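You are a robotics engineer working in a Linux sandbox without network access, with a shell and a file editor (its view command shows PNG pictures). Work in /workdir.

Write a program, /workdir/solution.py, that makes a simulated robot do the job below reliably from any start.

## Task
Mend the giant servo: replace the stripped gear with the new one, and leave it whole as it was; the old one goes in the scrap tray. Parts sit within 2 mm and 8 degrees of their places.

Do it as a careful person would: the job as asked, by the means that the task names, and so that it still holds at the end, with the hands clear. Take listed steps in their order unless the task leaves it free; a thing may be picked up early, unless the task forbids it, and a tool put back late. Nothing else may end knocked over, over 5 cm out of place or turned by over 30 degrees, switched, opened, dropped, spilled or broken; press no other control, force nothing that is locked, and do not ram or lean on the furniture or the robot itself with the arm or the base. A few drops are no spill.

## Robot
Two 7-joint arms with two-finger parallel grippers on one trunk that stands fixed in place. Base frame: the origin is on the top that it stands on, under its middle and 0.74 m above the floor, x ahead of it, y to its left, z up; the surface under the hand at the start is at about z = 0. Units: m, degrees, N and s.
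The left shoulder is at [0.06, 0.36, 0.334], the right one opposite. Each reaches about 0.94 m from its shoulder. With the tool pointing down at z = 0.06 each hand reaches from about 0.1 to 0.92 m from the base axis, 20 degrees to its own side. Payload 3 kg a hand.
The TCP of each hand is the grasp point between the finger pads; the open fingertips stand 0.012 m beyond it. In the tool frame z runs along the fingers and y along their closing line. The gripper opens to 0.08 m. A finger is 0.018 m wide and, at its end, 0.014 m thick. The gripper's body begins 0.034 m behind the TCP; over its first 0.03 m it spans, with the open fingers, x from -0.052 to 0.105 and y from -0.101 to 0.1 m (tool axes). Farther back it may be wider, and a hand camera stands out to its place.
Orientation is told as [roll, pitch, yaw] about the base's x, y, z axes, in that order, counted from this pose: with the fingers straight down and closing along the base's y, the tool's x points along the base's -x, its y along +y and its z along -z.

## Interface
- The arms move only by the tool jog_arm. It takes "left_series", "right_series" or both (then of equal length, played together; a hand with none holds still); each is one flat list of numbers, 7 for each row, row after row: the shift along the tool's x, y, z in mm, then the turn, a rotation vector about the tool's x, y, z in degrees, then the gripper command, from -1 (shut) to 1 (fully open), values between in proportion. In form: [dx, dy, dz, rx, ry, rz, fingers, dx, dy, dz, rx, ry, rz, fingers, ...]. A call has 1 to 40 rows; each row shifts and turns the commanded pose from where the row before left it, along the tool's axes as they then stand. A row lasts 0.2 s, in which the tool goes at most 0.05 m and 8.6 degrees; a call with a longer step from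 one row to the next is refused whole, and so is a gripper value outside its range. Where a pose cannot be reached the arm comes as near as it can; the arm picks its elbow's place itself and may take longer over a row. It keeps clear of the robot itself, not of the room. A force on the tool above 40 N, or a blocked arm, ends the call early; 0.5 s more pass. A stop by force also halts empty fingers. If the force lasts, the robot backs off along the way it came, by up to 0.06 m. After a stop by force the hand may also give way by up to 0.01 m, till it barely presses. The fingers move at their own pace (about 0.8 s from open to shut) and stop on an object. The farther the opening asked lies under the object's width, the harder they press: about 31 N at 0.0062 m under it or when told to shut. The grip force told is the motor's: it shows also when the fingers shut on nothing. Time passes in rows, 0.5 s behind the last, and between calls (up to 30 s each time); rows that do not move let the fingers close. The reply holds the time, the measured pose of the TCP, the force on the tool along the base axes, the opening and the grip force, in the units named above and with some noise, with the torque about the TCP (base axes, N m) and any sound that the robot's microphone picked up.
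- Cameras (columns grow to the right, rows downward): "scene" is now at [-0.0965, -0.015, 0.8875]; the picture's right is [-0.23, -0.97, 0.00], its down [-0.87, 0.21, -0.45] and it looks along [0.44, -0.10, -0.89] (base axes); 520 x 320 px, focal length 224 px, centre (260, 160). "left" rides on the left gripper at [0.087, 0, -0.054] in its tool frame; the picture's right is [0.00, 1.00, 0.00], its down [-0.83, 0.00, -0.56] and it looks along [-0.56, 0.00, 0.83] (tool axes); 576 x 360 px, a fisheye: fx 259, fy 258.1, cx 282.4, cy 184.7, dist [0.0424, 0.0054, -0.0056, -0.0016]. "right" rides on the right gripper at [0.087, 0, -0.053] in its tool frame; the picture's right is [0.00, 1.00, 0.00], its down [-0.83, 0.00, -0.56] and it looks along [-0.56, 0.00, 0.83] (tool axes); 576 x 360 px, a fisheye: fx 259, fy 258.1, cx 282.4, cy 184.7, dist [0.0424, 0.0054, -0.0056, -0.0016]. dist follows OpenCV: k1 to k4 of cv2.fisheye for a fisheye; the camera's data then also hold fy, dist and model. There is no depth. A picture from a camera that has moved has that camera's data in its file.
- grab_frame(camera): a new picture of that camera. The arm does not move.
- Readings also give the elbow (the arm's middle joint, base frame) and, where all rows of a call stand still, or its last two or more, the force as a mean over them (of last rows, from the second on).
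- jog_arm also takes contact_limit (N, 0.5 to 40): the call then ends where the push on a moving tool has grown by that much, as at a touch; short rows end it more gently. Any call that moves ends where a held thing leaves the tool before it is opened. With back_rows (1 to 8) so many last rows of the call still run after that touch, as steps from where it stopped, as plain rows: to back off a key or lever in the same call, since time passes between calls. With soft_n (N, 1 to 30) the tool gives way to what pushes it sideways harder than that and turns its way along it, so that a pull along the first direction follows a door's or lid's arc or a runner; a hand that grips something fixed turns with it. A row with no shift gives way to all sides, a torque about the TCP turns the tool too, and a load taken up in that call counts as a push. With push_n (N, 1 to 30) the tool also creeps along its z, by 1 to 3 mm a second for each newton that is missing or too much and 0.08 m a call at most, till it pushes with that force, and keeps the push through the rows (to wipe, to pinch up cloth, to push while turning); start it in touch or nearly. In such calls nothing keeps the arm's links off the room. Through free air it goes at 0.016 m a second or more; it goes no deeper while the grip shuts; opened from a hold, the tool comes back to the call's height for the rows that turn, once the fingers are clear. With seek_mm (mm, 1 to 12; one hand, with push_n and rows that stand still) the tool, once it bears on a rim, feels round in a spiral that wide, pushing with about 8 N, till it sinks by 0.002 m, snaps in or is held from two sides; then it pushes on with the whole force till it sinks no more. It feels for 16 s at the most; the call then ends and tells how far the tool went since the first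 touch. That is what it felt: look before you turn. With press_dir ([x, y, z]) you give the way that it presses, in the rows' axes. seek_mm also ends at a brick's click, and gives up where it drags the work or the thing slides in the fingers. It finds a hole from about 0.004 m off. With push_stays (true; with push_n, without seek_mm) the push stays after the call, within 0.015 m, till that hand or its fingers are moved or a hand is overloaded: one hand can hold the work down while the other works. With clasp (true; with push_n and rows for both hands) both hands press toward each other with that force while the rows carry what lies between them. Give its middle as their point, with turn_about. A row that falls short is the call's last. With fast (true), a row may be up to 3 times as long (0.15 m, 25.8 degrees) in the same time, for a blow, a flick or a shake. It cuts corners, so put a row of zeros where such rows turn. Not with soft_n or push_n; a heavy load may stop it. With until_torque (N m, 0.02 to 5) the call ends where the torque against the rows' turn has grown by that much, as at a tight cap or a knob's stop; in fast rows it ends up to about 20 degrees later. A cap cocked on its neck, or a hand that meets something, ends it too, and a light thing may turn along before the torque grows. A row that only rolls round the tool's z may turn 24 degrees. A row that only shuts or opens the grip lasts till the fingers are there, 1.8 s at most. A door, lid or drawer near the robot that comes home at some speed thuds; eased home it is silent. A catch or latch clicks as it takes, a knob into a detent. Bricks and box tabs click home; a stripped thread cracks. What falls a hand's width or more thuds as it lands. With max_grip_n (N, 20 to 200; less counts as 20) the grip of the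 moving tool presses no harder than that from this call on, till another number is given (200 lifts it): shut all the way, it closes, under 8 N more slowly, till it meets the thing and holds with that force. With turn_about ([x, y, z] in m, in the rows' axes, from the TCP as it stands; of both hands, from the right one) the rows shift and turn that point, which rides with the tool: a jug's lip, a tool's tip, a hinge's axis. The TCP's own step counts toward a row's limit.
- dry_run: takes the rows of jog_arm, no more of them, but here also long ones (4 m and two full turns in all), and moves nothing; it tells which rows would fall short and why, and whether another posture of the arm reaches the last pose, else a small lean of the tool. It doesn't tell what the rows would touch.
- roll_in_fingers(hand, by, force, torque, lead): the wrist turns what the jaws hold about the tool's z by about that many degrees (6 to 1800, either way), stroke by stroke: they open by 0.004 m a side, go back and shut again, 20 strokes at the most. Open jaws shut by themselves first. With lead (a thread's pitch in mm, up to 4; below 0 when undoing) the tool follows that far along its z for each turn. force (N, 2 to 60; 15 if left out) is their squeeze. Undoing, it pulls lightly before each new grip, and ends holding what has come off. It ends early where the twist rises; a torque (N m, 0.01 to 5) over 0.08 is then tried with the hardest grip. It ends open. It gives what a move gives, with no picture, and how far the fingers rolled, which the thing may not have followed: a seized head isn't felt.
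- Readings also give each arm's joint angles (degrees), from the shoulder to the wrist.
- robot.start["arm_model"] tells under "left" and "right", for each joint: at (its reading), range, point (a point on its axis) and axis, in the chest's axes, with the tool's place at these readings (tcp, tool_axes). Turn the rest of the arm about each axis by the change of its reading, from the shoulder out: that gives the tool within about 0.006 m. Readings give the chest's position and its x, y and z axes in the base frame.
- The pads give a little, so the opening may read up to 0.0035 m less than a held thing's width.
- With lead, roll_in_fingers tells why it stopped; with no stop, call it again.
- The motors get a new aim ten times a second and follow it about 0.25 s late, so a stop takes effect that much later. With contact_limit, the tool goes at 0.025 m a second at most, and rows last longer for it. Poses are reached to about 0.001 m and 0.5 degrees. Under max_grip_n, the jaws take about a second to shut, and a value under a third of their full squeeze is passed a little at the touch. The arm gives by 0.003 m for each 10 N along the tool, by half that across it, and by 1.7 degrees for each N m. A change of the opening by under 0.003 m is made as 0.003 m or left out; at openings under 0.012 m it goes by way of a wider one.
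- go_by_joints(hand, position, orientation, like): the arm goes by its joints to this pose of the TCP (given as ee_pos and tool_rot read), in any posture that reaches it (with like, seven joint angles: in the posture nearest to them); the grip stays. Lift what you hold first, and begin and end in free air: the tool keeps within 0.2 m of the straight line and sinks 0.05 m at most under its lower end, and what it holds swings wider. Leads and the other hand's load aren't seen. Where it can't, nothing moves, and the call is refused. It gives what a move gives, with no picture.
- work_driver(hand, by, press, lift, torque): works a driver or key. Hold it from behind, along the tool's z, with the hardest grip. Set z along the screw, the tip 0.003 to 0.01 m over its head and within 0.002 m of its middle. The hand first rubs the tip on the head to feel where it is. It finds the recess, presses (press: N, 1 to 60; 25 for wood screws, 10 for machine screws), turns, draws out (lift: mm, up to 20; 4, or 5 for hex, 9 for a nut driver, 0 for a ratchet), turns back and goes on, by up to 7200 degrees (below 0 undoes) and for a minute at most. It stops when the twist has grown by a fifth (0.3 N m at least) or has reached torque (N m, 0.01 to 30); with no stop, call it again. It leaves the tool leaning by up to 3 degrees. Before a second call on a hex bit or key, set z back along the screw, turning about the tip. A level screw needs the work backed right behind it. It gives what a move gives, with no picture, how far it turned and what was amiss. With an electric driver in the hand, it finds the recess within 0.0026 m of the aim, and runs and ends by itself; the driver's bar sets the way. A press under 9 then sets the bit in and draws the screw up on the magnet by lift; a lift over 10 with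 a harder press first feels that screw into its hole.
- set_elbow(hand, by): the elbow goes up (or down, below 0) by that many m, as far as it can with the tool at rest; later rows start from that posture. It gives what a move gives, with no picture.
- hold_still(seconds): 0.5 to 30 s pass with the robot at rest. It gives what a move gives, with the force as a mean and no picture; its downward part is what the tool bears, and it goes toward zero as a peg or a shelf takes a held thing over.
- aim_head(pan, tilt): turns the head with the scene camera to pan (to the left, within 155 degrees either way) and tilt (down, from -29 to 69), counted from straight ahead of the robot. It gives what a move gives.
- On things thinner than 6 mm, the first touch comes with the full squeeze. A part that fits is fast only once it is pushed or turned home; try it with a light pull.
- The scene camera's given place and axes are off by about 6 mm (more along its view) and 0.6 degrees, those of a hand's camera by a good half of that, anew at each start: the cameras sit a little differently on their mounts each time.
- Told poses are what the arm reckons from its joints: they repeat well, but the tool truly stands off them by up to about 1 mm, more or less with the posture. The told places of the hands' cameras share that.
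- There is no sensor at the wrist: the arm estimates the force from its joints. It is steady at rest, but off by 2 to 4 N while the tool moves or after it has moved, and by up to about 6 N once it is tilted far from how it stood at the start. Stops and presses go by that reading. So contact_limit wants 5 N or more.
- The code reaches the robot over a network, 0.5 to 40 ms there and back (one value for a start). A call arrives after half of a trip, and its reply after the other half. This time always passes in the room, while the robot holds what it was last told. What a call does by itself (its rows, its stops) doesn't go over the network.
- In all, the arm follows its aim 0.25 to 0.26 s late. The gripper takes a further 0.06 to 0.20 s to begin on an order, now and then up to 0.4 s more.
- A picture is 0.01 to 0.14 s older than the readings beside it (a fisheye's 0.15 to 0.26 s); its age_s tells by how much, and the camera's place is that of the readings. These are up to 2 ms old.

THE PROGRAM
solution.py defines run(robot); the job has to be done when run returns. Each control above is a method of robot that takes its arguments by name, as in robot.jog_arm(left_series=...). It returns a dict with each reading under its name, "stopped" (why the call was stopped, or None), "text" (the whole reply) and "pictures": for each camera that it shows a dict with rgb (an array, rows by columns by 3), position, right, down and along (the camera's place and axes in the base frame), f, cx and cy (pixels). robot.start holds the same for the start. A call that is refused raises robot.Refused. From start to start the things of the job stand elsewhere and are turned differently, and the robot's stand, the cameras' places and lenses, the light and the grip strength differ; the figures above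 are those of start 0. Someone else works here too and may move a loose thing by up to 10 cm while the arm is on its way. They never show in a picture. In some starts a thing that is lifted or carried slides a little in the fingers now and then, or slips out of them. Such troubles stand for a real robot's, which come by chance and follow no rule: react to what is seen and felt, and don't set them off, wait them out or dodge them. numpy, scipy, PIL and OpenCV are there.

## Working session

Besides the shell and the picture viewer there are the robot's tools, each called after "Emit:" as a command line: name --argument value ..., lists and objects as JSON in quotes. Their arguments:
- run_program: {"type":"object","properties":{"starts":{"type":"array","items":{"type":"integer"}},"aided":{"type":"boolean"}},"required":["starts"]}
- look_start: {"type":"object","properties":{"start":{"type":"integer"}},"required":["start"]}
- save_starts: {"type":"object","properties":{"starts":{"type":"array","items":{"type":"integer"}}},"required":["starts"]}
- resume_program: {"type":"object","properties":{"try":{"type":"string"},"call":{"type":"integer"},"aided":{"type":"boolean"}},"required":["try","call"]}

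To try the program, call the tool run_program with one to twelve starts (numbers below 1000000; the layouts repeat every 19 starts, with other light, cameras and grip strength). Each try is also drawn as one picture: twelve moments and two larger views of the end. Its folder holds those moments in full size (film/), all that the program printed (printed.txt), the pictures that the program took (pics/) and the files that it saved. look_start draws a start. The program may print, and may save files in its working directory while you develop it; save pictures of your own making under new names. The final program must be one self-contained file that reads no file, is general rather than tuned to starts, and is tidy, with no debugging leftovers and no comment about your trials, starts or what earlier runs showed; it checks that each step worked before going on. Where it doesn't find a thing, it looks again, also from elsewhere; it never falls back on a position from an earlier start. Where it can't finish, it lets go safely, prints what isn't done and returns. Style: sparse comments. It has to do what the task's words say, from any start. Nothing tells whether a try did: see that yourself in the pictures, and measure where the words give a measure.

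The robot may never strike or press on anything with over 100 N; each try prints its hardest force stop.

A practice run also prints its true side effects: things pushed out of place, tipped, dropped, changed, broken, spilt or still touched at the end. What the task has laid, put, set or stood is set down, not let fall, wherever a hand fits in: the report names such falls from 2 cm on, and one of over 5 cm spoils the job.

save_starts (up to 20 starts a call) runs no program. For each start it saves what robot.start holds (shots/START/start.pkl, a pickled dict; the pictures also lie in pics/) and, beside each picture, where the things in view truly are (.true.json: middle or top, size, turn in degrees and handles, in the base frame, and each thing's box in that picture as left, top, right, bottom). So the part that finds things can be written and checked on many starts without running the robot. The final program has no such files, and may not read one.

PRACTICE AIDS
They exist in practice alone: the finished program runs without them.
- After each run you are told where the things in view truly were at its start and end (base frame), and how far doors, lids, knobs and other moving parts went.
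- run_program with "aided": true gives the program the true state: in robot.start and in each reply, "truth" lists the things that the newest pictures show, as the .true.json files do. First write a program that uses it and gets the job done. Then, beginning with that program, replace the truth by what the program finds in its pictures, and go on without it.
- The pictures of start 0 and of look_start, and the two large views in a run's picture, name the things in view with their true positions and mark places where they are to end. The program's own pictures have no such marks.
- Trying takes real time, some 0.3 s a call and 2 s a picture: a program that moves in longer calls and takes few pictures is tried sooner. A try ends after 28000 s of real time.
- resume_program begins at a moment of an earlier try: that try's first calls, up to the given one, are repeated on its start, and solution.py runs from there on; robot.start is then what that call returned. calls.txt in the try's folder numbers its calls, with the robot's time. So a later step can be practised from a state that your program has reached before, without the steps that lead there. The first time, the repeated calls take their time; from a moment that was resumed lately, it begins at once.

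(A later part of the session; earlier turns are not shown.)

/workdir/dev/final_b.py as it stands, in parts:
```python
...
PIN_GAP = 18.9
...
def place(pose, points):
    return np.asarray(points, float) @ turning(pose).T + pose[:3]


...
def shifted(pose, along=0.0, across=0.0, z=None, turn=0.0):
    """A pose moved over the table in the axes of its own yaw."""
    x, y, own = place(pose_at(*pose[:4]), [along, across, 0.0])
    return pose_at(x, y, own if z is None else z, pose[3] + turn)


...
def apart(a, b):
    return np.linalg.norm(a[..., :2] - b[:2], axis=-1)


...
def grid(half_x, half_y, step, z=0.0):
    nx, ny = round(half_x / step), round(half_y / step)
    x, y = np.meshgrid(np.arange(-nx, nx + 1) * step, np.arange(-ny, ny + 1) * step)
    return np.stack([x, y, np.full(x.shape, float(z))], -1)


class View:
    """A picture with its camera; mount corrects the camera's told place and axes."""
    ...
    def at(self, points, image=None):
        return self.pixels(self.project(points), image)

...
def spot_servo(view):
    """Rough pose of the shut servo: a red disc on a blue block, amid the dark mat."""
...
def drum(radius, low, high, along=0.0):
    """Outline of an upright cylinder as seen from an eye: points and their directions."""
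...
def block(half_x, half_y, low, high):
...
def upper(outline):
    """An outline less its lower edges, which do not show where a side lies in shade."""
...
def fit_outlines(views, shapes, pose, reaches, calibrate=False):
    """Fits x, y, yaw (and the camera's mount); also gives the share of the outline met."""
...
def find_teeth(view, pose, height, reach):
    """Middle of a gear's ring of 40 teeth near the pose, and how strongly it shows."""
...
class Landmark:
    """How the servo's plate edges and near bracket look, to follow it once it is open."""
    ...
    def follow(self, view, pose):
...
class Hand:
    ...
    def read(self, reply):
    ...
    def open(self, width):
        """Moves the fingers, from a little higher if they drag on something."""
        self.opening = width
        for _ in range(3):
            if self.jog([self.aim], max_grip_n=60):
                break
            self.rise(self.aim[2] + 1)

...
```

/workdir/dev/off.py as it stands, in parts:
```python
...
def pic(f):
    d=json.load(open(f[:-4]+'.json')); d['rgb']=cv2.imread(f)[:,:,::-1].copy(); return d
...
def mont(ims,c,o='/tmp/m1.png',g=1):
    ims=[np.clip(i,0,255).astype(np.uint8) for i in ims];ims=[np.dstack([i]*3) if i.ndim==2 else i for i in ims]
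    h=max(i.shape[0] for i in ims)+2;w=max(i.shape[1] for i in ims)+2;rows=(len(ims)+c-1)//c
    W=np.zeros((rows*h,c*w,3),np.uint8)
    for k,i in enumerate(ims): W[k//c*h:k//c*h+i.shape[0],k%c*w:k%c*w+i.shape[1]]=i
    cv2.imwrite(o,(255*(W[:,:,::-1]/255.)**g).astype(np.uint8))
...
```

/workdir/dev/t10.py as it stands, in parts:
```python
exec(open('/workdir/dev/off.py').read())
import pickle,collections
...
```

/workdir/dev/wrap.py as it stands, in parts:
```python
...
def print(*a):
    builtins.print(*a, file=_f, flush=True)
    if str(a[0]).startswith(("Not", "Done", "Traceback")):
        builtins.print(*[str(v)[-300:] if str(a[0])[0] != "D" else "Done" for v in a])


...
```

```bash
cd /workdir; cat > /tmp/a.py <<'E'
exec(open('/workdir/dev/off.py').read())
SHUT = [(drum(15.85, 107.2, 113.0, -PIN_GAP), red), (block(36.6, 17.15, 69.4, 97.0), blue)]
cov=upper(block(36.6,17.15,0.4,28.0));ims=[]
for run in sorted(glob.glob('runs/038_start*')):
    F=sorted(f for f in glob.glob(run+'/pics/*_right.png') if '/000_' not in f)
    V=[View(pic(f)) for f in F[:6]]
    servo,met,mount=fit_outlines(V[1:],SHUT,spot_servo(V[0]),(20,14,8,4,2.5,2),True)
    lm=Landmark(V[-1],servo)
    for f in F[:13:-1]:
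        v=View(pic(f),mount)
        if np.linalg.norm(v.eye-V[-1].eye)>18: continue
        s,m=lm.follow(v,servo)
        if fit_outlines([v],[(cov,blue)],shifted(s,0,z=69),(12,6,3,2))[1]<0.3:
            offs=[apart(find_teeth(v,shifted(s,a,z=z),h,8)[0],shifted(s,a)) for a,z,h in ((PIN_GAP,74,5),(0,79,5),(-PIN_GAP,85,6))]
            print(run[9:],np.round(offs,1))
            im=v.at(place(shifted(s,z=85),grid(45,24,0.3))[::-1]).clip(0,255).astype(np.uint8).copy()
            cv2.putText(im,run[-5:],(3,14),0,.5,(255,255,0),1);ims.append(im);break
mont(ims,3,g=0.7)
E
python3 /tmp/a.py; for f in runs/03[2-7]_start*/dev.txt; do grep " rock " $f | awk '{print $3}' | tail -1; done | sort -n | uniq -c | tr '\n' ';'; echo; sed -n '44,75p' runs/038_start70300/calls.txt | tr '\n' ';'
```

```text
start70300 [0.4 1.5 0.4]
start70301 [0.2 0.2 0.3]
start70302 [0.6 1.  0.4]
start70303 [0.4 1.5 0.3]
start70304 [0.  1.2 0.4]
start70305 [0.6 1.  0.6]
start70306 [0.2 1.3 0.7]
start70307 [0.4 0.6 0.2]
start70308 [0.4 1.9 0.4]
start70309 [0.6 0.6 0.2]
start70310 [0.4 0.7 0.2]
start70311 [0.4 1.3 0.4]
      4 0;     35 1;      1 2;
44 74.5 s jog_arm;45 77.1 s jog_arm;46 77.1 s grab_frame;47 78.7 s jog_arm;48 79.4 s jog_arm;49 80.2 s jog_arm;50 80.9 s jog_arm;51 83.2 s jog_arm;52 84.0 s jog_arm;53 84.7 s jog_arm;54 85.5 s jog_arm;55 86.9 s jog_arm;56 87.6 s jog_arm;57 88.4 s jog_arm;58 89.1 s jog_arm;59 89.8 s jog_arm;60 90.7 s jog_arm;61 91.4 s jog_arm;62 92.1 s jog_arm;63 92.9 s jog_arm;64 93.6 s jog_arm;65 94.3 s jog_arm;66 95.1 s jog_arm;67 95.8 s jog_arm;68 97.0 s jog_arm;69 98.3 s jog_arm;70 100.2 s jog_arm;71 101.4 s jog_arm;72 101.4 s grab_frame;73 104.8 s jog_arm;74 104.8 s grab_frame;75 106.7 s jog_arm;
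```

View /tmp/m1.png

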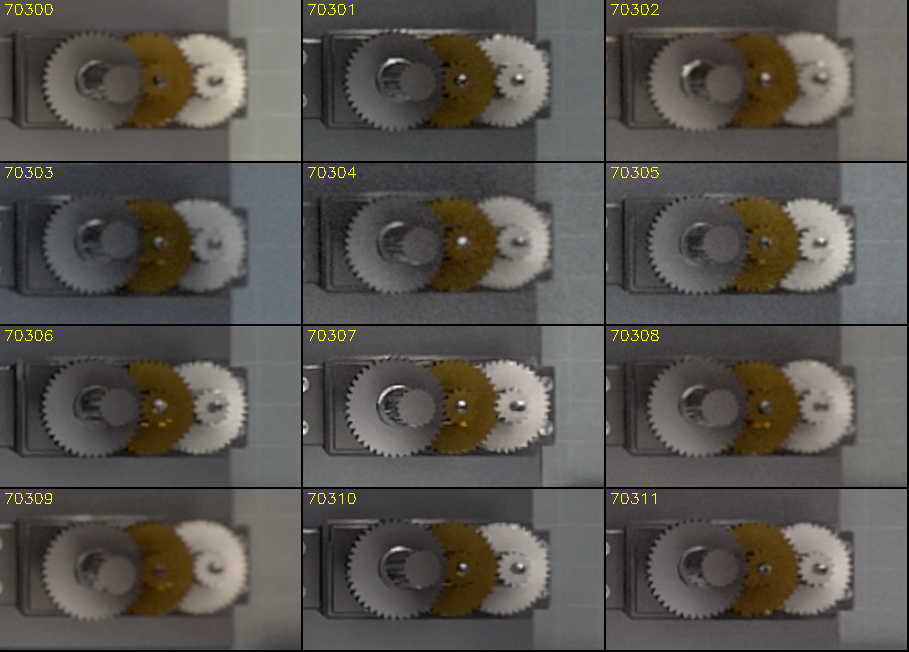

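```bash
cd /workdir; cat > solution.py <<'E'
import numpy as np
def run(robot):
    def show(r):
        print([r[k] for k in ("right_ee_pos","right_tool_rot","right_wrist_force","right_gripper_width","right_grip_force")], [l for l in r.get("text","").split("\n") if "heard" in l],
              [(t["name"],t["centre"],t.get("tilt")) for t in r.get("truth",[]) if t["name"] in ("gear cover","giant servo")])
    show(robot.start)
    for k in range(6):
        show(robot.jog_arm(right_series=[0,0,-1,0,0,0,-1]))
E
```

```text
(no output)
```

Emit:
resume_program --try "038_start70300" --call 65 --aided true

```text
start 70300: the program ran to its end; ended at 99 s after 6 calls; force stops 0; side effects: giant cover is still touched; picture: runs/039_start70300/film.png
truly, at the start (base frame, m): new gear middle [0.255, -0.14, 0.03], turned -90.0 degrees; gear cover middle [0.275, 0.01, 0.083], turned -90.0 degrees; servo wheel middle [0.275, -0.009, 0.107], turned -90.0 degrees; scrap tray top [0.355, -0.24, 0.019], turned -90.0 degrees; giant servo leaflet middle [0.589, 0.096, 0.133], turned -86.0 degrees; club t-shirt middle [0.444, -0.465, 0.035], its own corners (two of the hem, then the upper outer ends) [[0.363, -0.46, 0.002], [0.439, -0.442, 0.001], [0.46, -0.563, 0.001], [0.383, -0.392, 0.003]], the middle of its top edge [0.536, -0.518, 0.002], 17% lying open; scrap tray middle [0.355, -0.24, 0.026], turned -90.0 degrees; carbon arm middle [0.659, -0.685, 0.213], turned -176.0 degrees
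truly, at the end (base frame, m): new gear middle [0.255, -0.14, 0.03], turned -90.0 degrees; output gear middle [0.276, -0.009, 0.098], turned -90.0 degrees; gear cover middle [0.275, 0.01, 0.086], turned -90.0 degrees; servo wheel middle [0.288, -0.097, 0.022], turned -90.0 degrees; scrap tray top [0.355, -0.24, 0.019], turned -90.0 degrees; giant servo middle [0.275, 0.01, 0.057], turned -90.0 degrees; servo board middle [0.315, 0.01, 0.015], turned -90.0 degrees; scrap tray middle [0.355, -0.24, 0.026], turned -90.0 degrees; giant servo leaflet middle [0.589, 0.096, 0.133], turned -86.0 degrees; spares box leaflet middle [0.914, 0.57, 0.273], turned -90.0 degrees
[[0.2754, 0.0096, 0.0883], [-0.4, -0.1, 90.0], [-2.8, 1.8, -5.1], 0.0347, 30.1] [] [('gear cover', [0.275, 0.01, 0.083], 0), ('giant servo', [0.275, 0.01, 0.054], 0)]
[[0.2754, 0.0096, 0.0883], [-0.4, -0.1, 90.0], [-2.9, 1.7, -5.2], 0.0347, 29.9] [] [('gear cover', [0.275, 0.01, 0.083], 0), ('giant servo', [0.275, 0.01, 0.054], 0)]
[[0.2753, 0.0095, 0.0883], [-0.3, -0.1, 90.1], [-0.8, 2.1, -9.3], 0.0347, 30.2] [] [('gear cover', [0.275, 0.01, 0.083], 0), ('giant servo', [0.275, 0.01, 0.054], 0)]
[[0.2758, 0.0093, 0.0885], [-0.1, -0.1, 90.0], [-1.4, -0.9, -12.1], 0.0347, 30.2] [] [('gear cover', [0.276, 0.009, 0.083], 1), ('giant servo', [0.275, 0.009, 0.054], 1)]
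[[0.2757, 0.0094, 0.0892], [-0.1, -0.2, 90.0], [0.3, 0.2, -14.7], 0.0347, 29.9] [] [('gear cover', [0.276, 0.01, 0.084], 1), ('giant servo', [0.275, 0.01, 0.055], 1)]
[[0.2757, 0.0092, 0.09], [-0.1, -0.2, 90.0], [-0.1, 0.1, -15.0], 0.0347, 30.5] [] [('gear cover', [0.276, 0.01, 0.085], 1), ('giant servo', [0.275, 0.01, 0.056], 1)]
[[0.2755, 0.009, 0.0906], [-0.1, -0.2, 90.0], [-0.1, -0.2, -15.2], 0.0347, 29.9] [] [('gear cover', [0.275, 0.01, 0.085], 1), ('giant servo', [0.275, 0.01, 0.056], 1)]
```

```bash
cd /workdir; cp dev/final_b.py solution.py; for f in runs/03[47]_start*/dev.txt runs/0[23][0-9]_start{0,19,38}/dev.txt; do [ -f $f ] && echo "$(dirname $f | cut -c6-) $(grep ' rock ' $f | sed 's/^\[[0-9]*\] rock//; s/heard: //' | awk '{gsub(/[\[\]]/," "); printf " | k%s dz%s r%s Fz%s %s",$1,$4,$7,$10,$11}')"; done | cut -c1-150
```

```text
034_start40  | k0 dz0. r-0.1 Fz-5.1  | k1 dz2.9 r2.5 Fz-0.6 pop
034_start41  | k0 dz0. r0. Fz-6.7  | k1 dz2.8 r2.6 Fz-1.3 pop
034_start42  | k0 dz0. r-0.1 Fz-3.7  | k1 dz3.2 r1.8 Fz0.3 pop
034_start43  | k0 dz0. r0. Fz-4.9  | k1 dz3.2 r2. Fz1.7 pop
034_start44  | k0 dz0. r-0.1 Fz-5.8  | k1 dz3.1 r2.5 Fz-1.2 pop
034_start45  | k0 dz0.1 r-0.2 Fz-3.1  | k1 dz2.4 r2.4 Fz0.6 pop
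034_start46  | k0 dz0. r0.2 Fz-2.  | k1 dz1.2 r1.6 Fz-2.9  | k2 dz3. r-2. Fz1.4 pop
034_start47  | k0 dz0. r-0.1 Fz-7.  | k1 dz2.6 r2.4 Fz-1.1 pop
034_start48  | k0 dz0. r-0.1 Fz-6.8  | k1 dz2.5 r2.2 Fz-1.5 pop
034_start49  | k0 dz1.9 r0.1 Fz-0.6 pop
034_start50  | k0 dz0. r-0.1 Fz-5.  | k1 dz2.8 r2.3 Fz0.7 pop
034_start51  | k0 dz0. r-0.1 Fz-6.5  | k1 dz2.4 r2.4 Fz-0.2 pop
037_start5001  | k0 dz0. r0.1 Fz-6.1  | k1 dz3.1 r2.4 Fz-0.4 pop
037_start5002  | k0 dz0. r0.1 Fz-5.8  | k1 dz3.1 r2.5 Fz-0.4 pop
037_start5003  | k0 dz0. r0.1 Fz-4.9  | k1 dz2.6 r2.4 Fz1.7 pop
037_start5004  | k0 dz0. r0. Fz-4.2  | k1 dz2.9 r2.6 Fz-0.9 pop
037_start5005  | k0 dz0. r-0.1 Fz-6.8  | k1 dz2.9 r2.4 Fz0. pop
037_start5006  | k0 dz0. r0.3 Fz-4.9  | k1 dz1. r1.4 Fz8.2 pop
037_start5007  | k0 dz0. r-0.2 Fz-6.9  | k1 dz2.9 r2.6 Fz-1.8 pop
037_start5008  | k0 dz0. r-0.1 Fz-7.9  | k1 dz3.5 r2.4 Fz0.6 pop
037_start5009  | k0 dz0.1 r0.1 Fz-5.1  | k1 dz2.4 r2.5 Fz-0.4 pop
037_start5010  | k0 dz0. r-0.2 Fz-5.7  | k1 dz2.8 r2.4 Fz-1.7 pop
037_start5011  | k0 dz0.1 r0. Fz-6.2  | k1 dz3. r2.5 Fz0.6 pop
037_start5012  | k0 dz0. r-0.2 Fz-4.4  | k1 dz2.8 r2.3 Fz1.3 pop
029_start0  | k0 dz0. r0. Fz-6.9  | k1 dz2.5 r2.4 Fz0.4 pop
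```

```bash
cd /workdir; md5sum solution.py dev/final_b.py
```

```text
b33610ec6b6d99d753bae01ddd924a99  solution.py
b33610ec6b6d99d753bae01ddd924a99  dev/final_b.py
```

Emit:
run_program --starts '[70312,70313,70314,70315,70316,70317,70318]' --aided false

```text
start 70312: the program ran to its end; ended at 540 s after 345 calls; force stops 0; side effects: none; picture: runs/040_start70312/film.png
truly, at the start (base frame, m): new gear middle [0.255, -0.04, 0.03], turned -90.0 degrees; gear cover middle [0.275, 0.11, 0.083], turned -90.0 degrees; servo wheel middle [0.275, 0.091, 0.107], turned -90.0 degrees; scrap tray top [0.355, -0.14, 0.019], turned -90.0 degrees; giant servo leaflet middle [0.609, 0.184, 0.133], turned -90.0 degrees; giant servo middle [0.275, 0.11, 0.054], turned -90.0 degrees; scrap tray middle [0.355, -0.14, 0.026], turned -90.0 degrees; servo board middle [0.315, 0.11, 0.015], turned -90.0 degrees; club t-shirt middle [0.444, -0.365, 0.035], its own corners (two of the hem, then the upper outer ends) [[0.363, -0.361, 0.002], [0.439, -0.342, 0.001], [0.46, -0.463, 0.001], [0.383, -0.292, 0.003]], the middle of its top edge [0.535, -0.418, 0.002], 17% lying open
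truly, at the end (base frame, m): new gear middle [0.275, 0.129, 0.079], turned -90.0 degrees; gear cover middle [0.275, 0.11, 0.083], turned -90.0 degrees; servo wheel middle [0.274, 0.091, 0.107], turned -90.0 degrees; stripped gear middle [0.354, -0.142, 0.024], turned -180.0 degrees; scrap tray top [0.355, -0.14, 0.019], turned -90.0 degrees; giant servo middle [0.275, 0.11, 0.054], turned -90.0 degrees; servo board middle [0.315, 0.11, 0.015], turned -90.0 degrees; scrap tray middle [0.355, -0.14, 0.026], turned -90.0 degrees; giant servo leaflet middle [0.609, 0.184, 0.133], turned -90.0 degrees; spares box leaflet middle [0.914, 0.67, 0.273], turned -90.0 degrees
Trying again: stopped in row 10 (right hand): the held thing left the tool; the commanded pose is now the measured one
Done: the servo is whole with the new gear in it, and the stripped gear is in the tray.

start 70313: the program ran to its end; ended at 363 s after 234 calls; force stops 0; side effects: none; picture: runs/040_start70313/film.png
truly, at the start (base frame, m): new gear middle [0.205, -0.04, 0.03], turned -90.0 degrees; gear cover middle [0.225, 0.11, 0.083], turned -90.0 degrees; servo wheel middle [0.225, 0.091, 0.107], turned -90.0 degrees; scrap tray top [0.305, -0.14, 0.019], turned -90.0 degrees; giant servo leaflet middle [0.529, 0.102, 0.133], turned -90.0 degrees; scrap tray middle [0.305, -0.14, 0.026], turned -90.0 degrees
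truly, at the end (base frame, m): gear cover middle [0.225, 0.11, 0.083], turned -90.0 degrees; servo wheel middle [0.226, 0.091, 0.107], turned -90.0 degrees; stripped gear middle [0.302, -0.142, 0.024], turned -168.0 degrees; scrap tray top [0.305, -0.14, 0.019], turned -90.0 degrees; giant servo leaflet middle [0.529, 0.102, 0.133], turned -90.0 degrees; giant servo middle [0.225, 0.11, 0.054], turned -90.0 degrees; servo board middle [0.265, 0.11, 0.015], turned -90.0 degrees; scrap tray middle [0.305, -0.14, 0.026], turned -90.0 degrees; spares box leaflet middle [0.864, 0.67, 0.273], turned -90.0 degrees
Trying again: stopped in row 5 (right hand): the held thing left the tool; the commanded pose is now the measured one
Done: the servo is whole with the new gear in it, and the stripped gear is in the tray.

start 70314: the program ran to its end; ended at 306 s after 220 calls; force stops 0; side effects: none; picture: runs/040_start70314/film.png
truly, at the start (base frame, m): new gear middle [0.255, -0.04, 0.03], turned -90.0 degrees; gear cover middle [0.275, 0.11, 0.083], turned -90.0 degrees; servo wheel middle [0.275, 0.091, 0.107], turned -90.0 degrees; scrap tray top [0.355, -0.14, 0.019], turned -90.0 degrees; giant servo leaflet middle [0.608, 0.047, 0.133], turned -91.0 degrees; scrap tray middle [0.355, -0.14, 0.026], turned -90.0 degrees; club t-shirt middle [0.444, -0.365, 0.035], its own corners (two of the hem, then the upper outer ends) [[0.363, -0.361, 0.002], [0.439, -0.342, 0.001], [0.46, -0.463, 0.001], [0.383, -0.292, 0.003]], the middle of its top edge [0.535, -0.418, 0.002], 17% lying open
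truly, at the end (base frame, m): new gear middle [0.274, 0.129, 0.079], turned -89.0 degrees; gear cover middle [0.275, 0.11, 0.083], turned -91.0 degrees; servo wheel middle [0.275, 0.09, 0.107], turned -90.0 degrees; stripped gear middle [0.351, -0.141, 0.024], turned -180.0 degrees; scrap tray top [0.355, -0.14, 0.019], turned -90.0 degrees; giant servo middle [0.275, 0.11, 0.054], turned -90.0 degrees; servo board middle [0.315, 0.11, 0.015], turned -90.0 degrees; giant servo leaflet middle [0.608, 0.047, 0.133], turned -91.0 degrees; scrap tray middle [0.355, -0.14, 0.026], turned -90.0 degrees; spares box leaflet middle [0.914, 0.67, 0.273], turned -90.0 degrees
Done: the servo is whole with the new gear in it, and the stripped gear is in the tray.

start 70315: the program ran to its end; ended at 341 s after 231 calls; force stops 0; side effects: none; picture: runs/040_start70315/film.png
truly, at the start (base frame, m): new gear middle [0.255, -0.04, 0.03], turned -90.0 degrees; output gear middle [0.275, 0.091, 0.096], turned -90.0 degrees; gear cover middle [0.275, 0.11, 0.083], turned -90.0 degrees; servo wheel middle [0.275, 0.091, 0.107], turned -90.0 degrees; scrap tray top [0.355, -0.14, 0.019], turned -90.0 degrees; giant servo leaflet middle [0.594, 0.092, 0.133], turned -87.0 degrees; scrap tray middle [0.355, -0.14, 0.026], turned -90.0 degrees; club t-shirt middle [0.444, -0.365, 0.035], its own corners (two of the hem, then the upper outer ends) [[0.363, -0.361, 0.002], [0.439, -0.342, 0.001], [0.46, -0.463, 0.001], [0.383, -0.292, 0.003]], the middle of its top edge [0.535, -0.418, 0.002], 17% lying open; giant servo middle [0.275, 0.11, 0.054], turned -90.0 degrees; servo board middle [0.315, 0.11, 0.015], turned -90.0 degrees
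truly, at the end (base frame, m): new gear middle [0.275, 0.129, 0.079], turned -90.0 degrees; output gear middle [0.275, 0.091, 0.096], turned -85.0 degrees; gear cover middle [0.275, 0.11, 0.083], turned -90.0 degrees; servo wheel middle [0.275, 0.091, 0.107], turned -22.0 degrees; stripped gear middle [0.35, -0.142, 0.024], turned 180.0 degrees; scrap tray top [0.355, -0.14, 0.019], turned -90.0 degrees; giant servo middle [0.275, 0.11, 0.054], turned -90.0 degrees; servo board middle [0.315, 0.11, 0.015], turned -90.0 degrees; giant servo leaflet middle [0.594, 0.092, 0.133], turned -87.0 degrees; scrap tray middle [0.355, -0.14, 0.026], turned -90.0 degrees; spares box leaflet middle [0.914, 0.67, 0.273], turned -90.0 degrees
Trying again: the wheel is not where it was
Done: the servo is whole with the new gear in it, and the stripped gear is in the tray.

start 70316: the program ran to its end; ended at 342 s after 243 calls; force stops 0; side effects: none; picture: runs/040_start70316/film.png
truly, at the start (base frame, m): new gear middle [0.255, -0.04, 0.03], turned -90.0 degrees; gear cover middle [0.275, 0.11, 0.083], turned -90.0 degrees; servo wheel middle [0.275, 0.091, 0.107], turned -90.0 degrees; scrap tray top [0.355, -0.14, 0.019], turned -90.0 degrees; giant servo leaflet middle [0.587, 0.061, 0.133], turned -87.0 degrees; scrap tray middle [0.355, -0.14, 0.026], turned -90.0 degrees; servo board middle [0.315, 0.11, 0.015], turned -90.0 degrees; club t-shirt middle [0.444, -0.365, 0.035], its own corners (two of the hem, then the upper outer ends) [[0.363, -0.361, 0.002], [0.439, -0.342, 0.001], [0.46, -0.463, 0.001], [0.383, -0.292, 0.003]], the middle of its top edge [0.535, -0.418, 0.002], 17% lying open; giant servo middle [0.275, 0.11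, 0.054], turned -90.0 degrees
truly, at the end (base frame, m): new gear middle [0.275, 0.129, 0.079], turned -90.0 degrees; gear cover middle [0.275, 0.11, 0.083], turned -90.0 degrees; servo wheel middle [0.275, 0.091, 0.107], turned -90.0 degrees; stripped gear middle [0.351, -0.14, 0.024], turned 180.0 degrees; scrap tray top [0.355, -0.14, 0.019], turned -90.0 degrees; giant servo middle [0.275, 0.11, 0.054], turned -90.0 degrees; servo board middle [0.315, 0.11, 0.015], turned -90.0 degrees; giant servo leaflet middle [0.587, 0.061, 0.133], turned -87.0 degrees; scrap tray middle [0.355, -0.14, 0.026], turned -90.0 degrees; spares box leaflet middle [0.914, 0.67, 0.273], turned -90.0 degrees
Trying again: the brass gear is not where it was
Done: the servo is whole with the new gear in it, and the stripped gear is in the tray.

start 70317: the program ran to its end; ended at 346 s after 261 calls; force stops 0; side effects: none; picture: runs/040_start70317/film.png
truly, at the start (base frame, m): new gear middle [0.255, -0.04, 0.03], turned -90.0 degrees; gear cover middle [0.275, 0.11, 0.083], turned -90.0 degrees; servo wheel middle [0.275, 0.091, 0.107], turned -90.0 degrees; scrap tray top [0.355, -0.14, 0.019], turned -90.0 degrees; giant servo leaflet middle [0.604, 0.148, 0.133], turned -90.0 degrees; scrap tray middle [0.355, -0.14, 0.026], turned -90.0 degrees
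truly, at the end (base frame, m): new gear middle [0.275, 0.129, 0.079], turned -90.0 degrees; gear cover middle [0.275, 0.11, 0.083], turned -90.0 degrees; servo wheel middle [0.275, 0.091, 0.107], turned -91.0 degrees; stripped gear middle [0.356, -0.14, 0.024], turned 180.0 degrees; scrap tray top [0.355, -0.14, 0.019], turned -90.0 degrees; giant servo middle [0.275, 0.11, 0.054], turned -90.0 degrees; servo board middle [0.315, 0.11, 0.015], turned -90.0 degrees; scrap tray middle [0.355, -0.14, 0.026], turned -90.0 degrees; giant servo leaflet middle [0.604, 0.148, 0.133], turned -90.0 degrees; spares box leaflet middle [0.914, 0.67, 0.273], turned -90.0 degrees
Done: the servo is whole with the new gear in it, and the stripped gear is in the tray.

start 70318: the program ran to its end; ended at 534 s after 347 calls; force stops 0; side effects: none; picture: runs/040_start70318/film.png
truly, at the start (base frame, m): new gear middle [0.255, -0.04, 0.03], turned -90.0 degrees; gear cover middle [0.275, 0.11, 0.083], turned -90.0 degrees; servo wheel middle [0.275, 0.091, 0.107], turned -90.0 degrees; scrap tray top [0.355, -0.14, 0.019], turned -90.0 degrees; giant servo leaflet middle [0.561, 0.039, 0.133], turned -90.0 degrees; scrap tray middle [0.355, -0.14, 0.026], turned -90.0 degrees; club t-shirt middle [0.444, -0.365, 0.035], its own corners (two of the hem, then the upper outer ends) [[0.363, -0.36, 0.002], [0.439, -0.342, 0.001], [0.46, -0.463, 0.001], [0.383, -0.292, 0.003]], the middle of its top edge [0.536, -0.418, 0.002], 17% lying open; giant servo middle [0.275, 0.11, 0.054], turned -90.0 degrees; servo board middle [0.315, 0.11, 0.015], turned -90.0 degrees
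truly, at the end (base frame, m): new gear middle [0.275, 0.129, 0.079], turned -63.0 degrees; gear cover middle [0.275, 0.11, 0.083], turned -90.0 degrees; servo wheel middle [0.275, 0.091, 0.107], turned -76.0 degrees; stripped gear middle [0.354, -0.142, 0.024], turned -178.0 degrees; scrap tray top [0.355, -0.14, 0.019], turned -90.0 degrees; giant servo middle [0.275, 0.11, 0.054], turned -90.0 degrees; servo board middle [0.315, 0.11, 0.015], turned -90.0 degrees; giant servo leaflet middle [0.561, 0.039, 0.133], turned -90.0 degrees; scrap tray middle [0.355, -0.14, 0.026], turned -90.0 degrees; spares box leaflet middle [0.914, 0.67, 0.273], turned -90.0 degrees
Trying again: stopped in row 13 (right hand): the held thing left the tool; the commanded pose is now the measured one
Trying again: stopped in row 5 (right hand): the held thing left the tool; the commanded pose is now the measured one
Trying again: stopped in row 11 (right hand): the held thing left the tool; the commanded pose is now the measured one
Done: the servo is whole with the new gear in it, and the stripped gear is in the tray.
```

```bash
cd /workdir; sed -i "s#runs/038_start\*#runs/040_start*#; s/mont(ims,3/mont(ims,4/" /tmp/a.py; python3 /tmp/a.py; grep -c "left the tool\|not in the fingers" runs/038_start*/printed.txt runs/040_start*/printed.txt | grep -v ":0" | tr '\n' ' '; echo; grep -l "not where it was" runs/038_start*/printed.txt runs/040_start*/printed.txt | wc -l; md5sum solution.py
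```

```text
start70312 [0.3 2.  0.3]
start70313 [0.  0.6 0.6]
start70314 [0.2 0.6 0.2]
start70315 [0.2 1.1 0.3]
start70316 [0.2 1.4 0.3]
start70317 [0.8 1.2 0.4]
start70318 [0.3 1.2 0.4]
runs/038_start70300/printed.txt:1 runs/038_start70307/printed.txt:1 runs/038_start70310/printed.txt:1 runs/038_start70311/printed.txt:1 runs/040_start70312/printed.txt:1 runs/040_start70313/printed.txt:1 runs/040_start70318/printed.txt:3 
6
b33610ec6b6d99d753bae01ddd924a99  solution.py
```

View /tmp/m1.png

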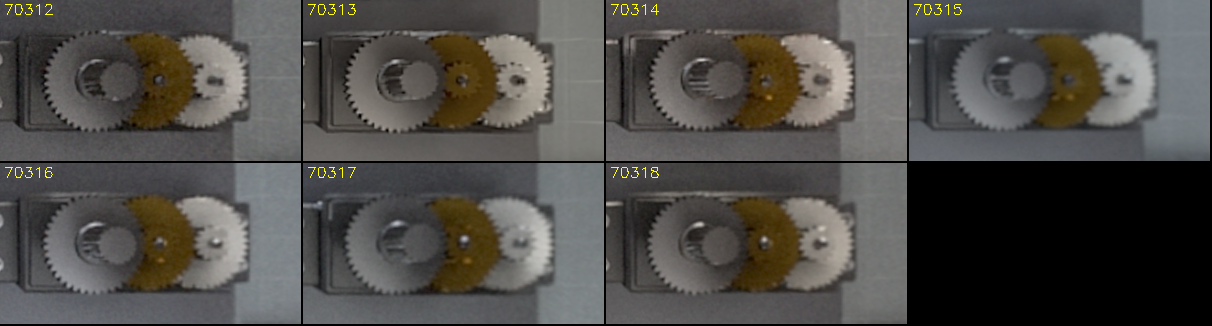

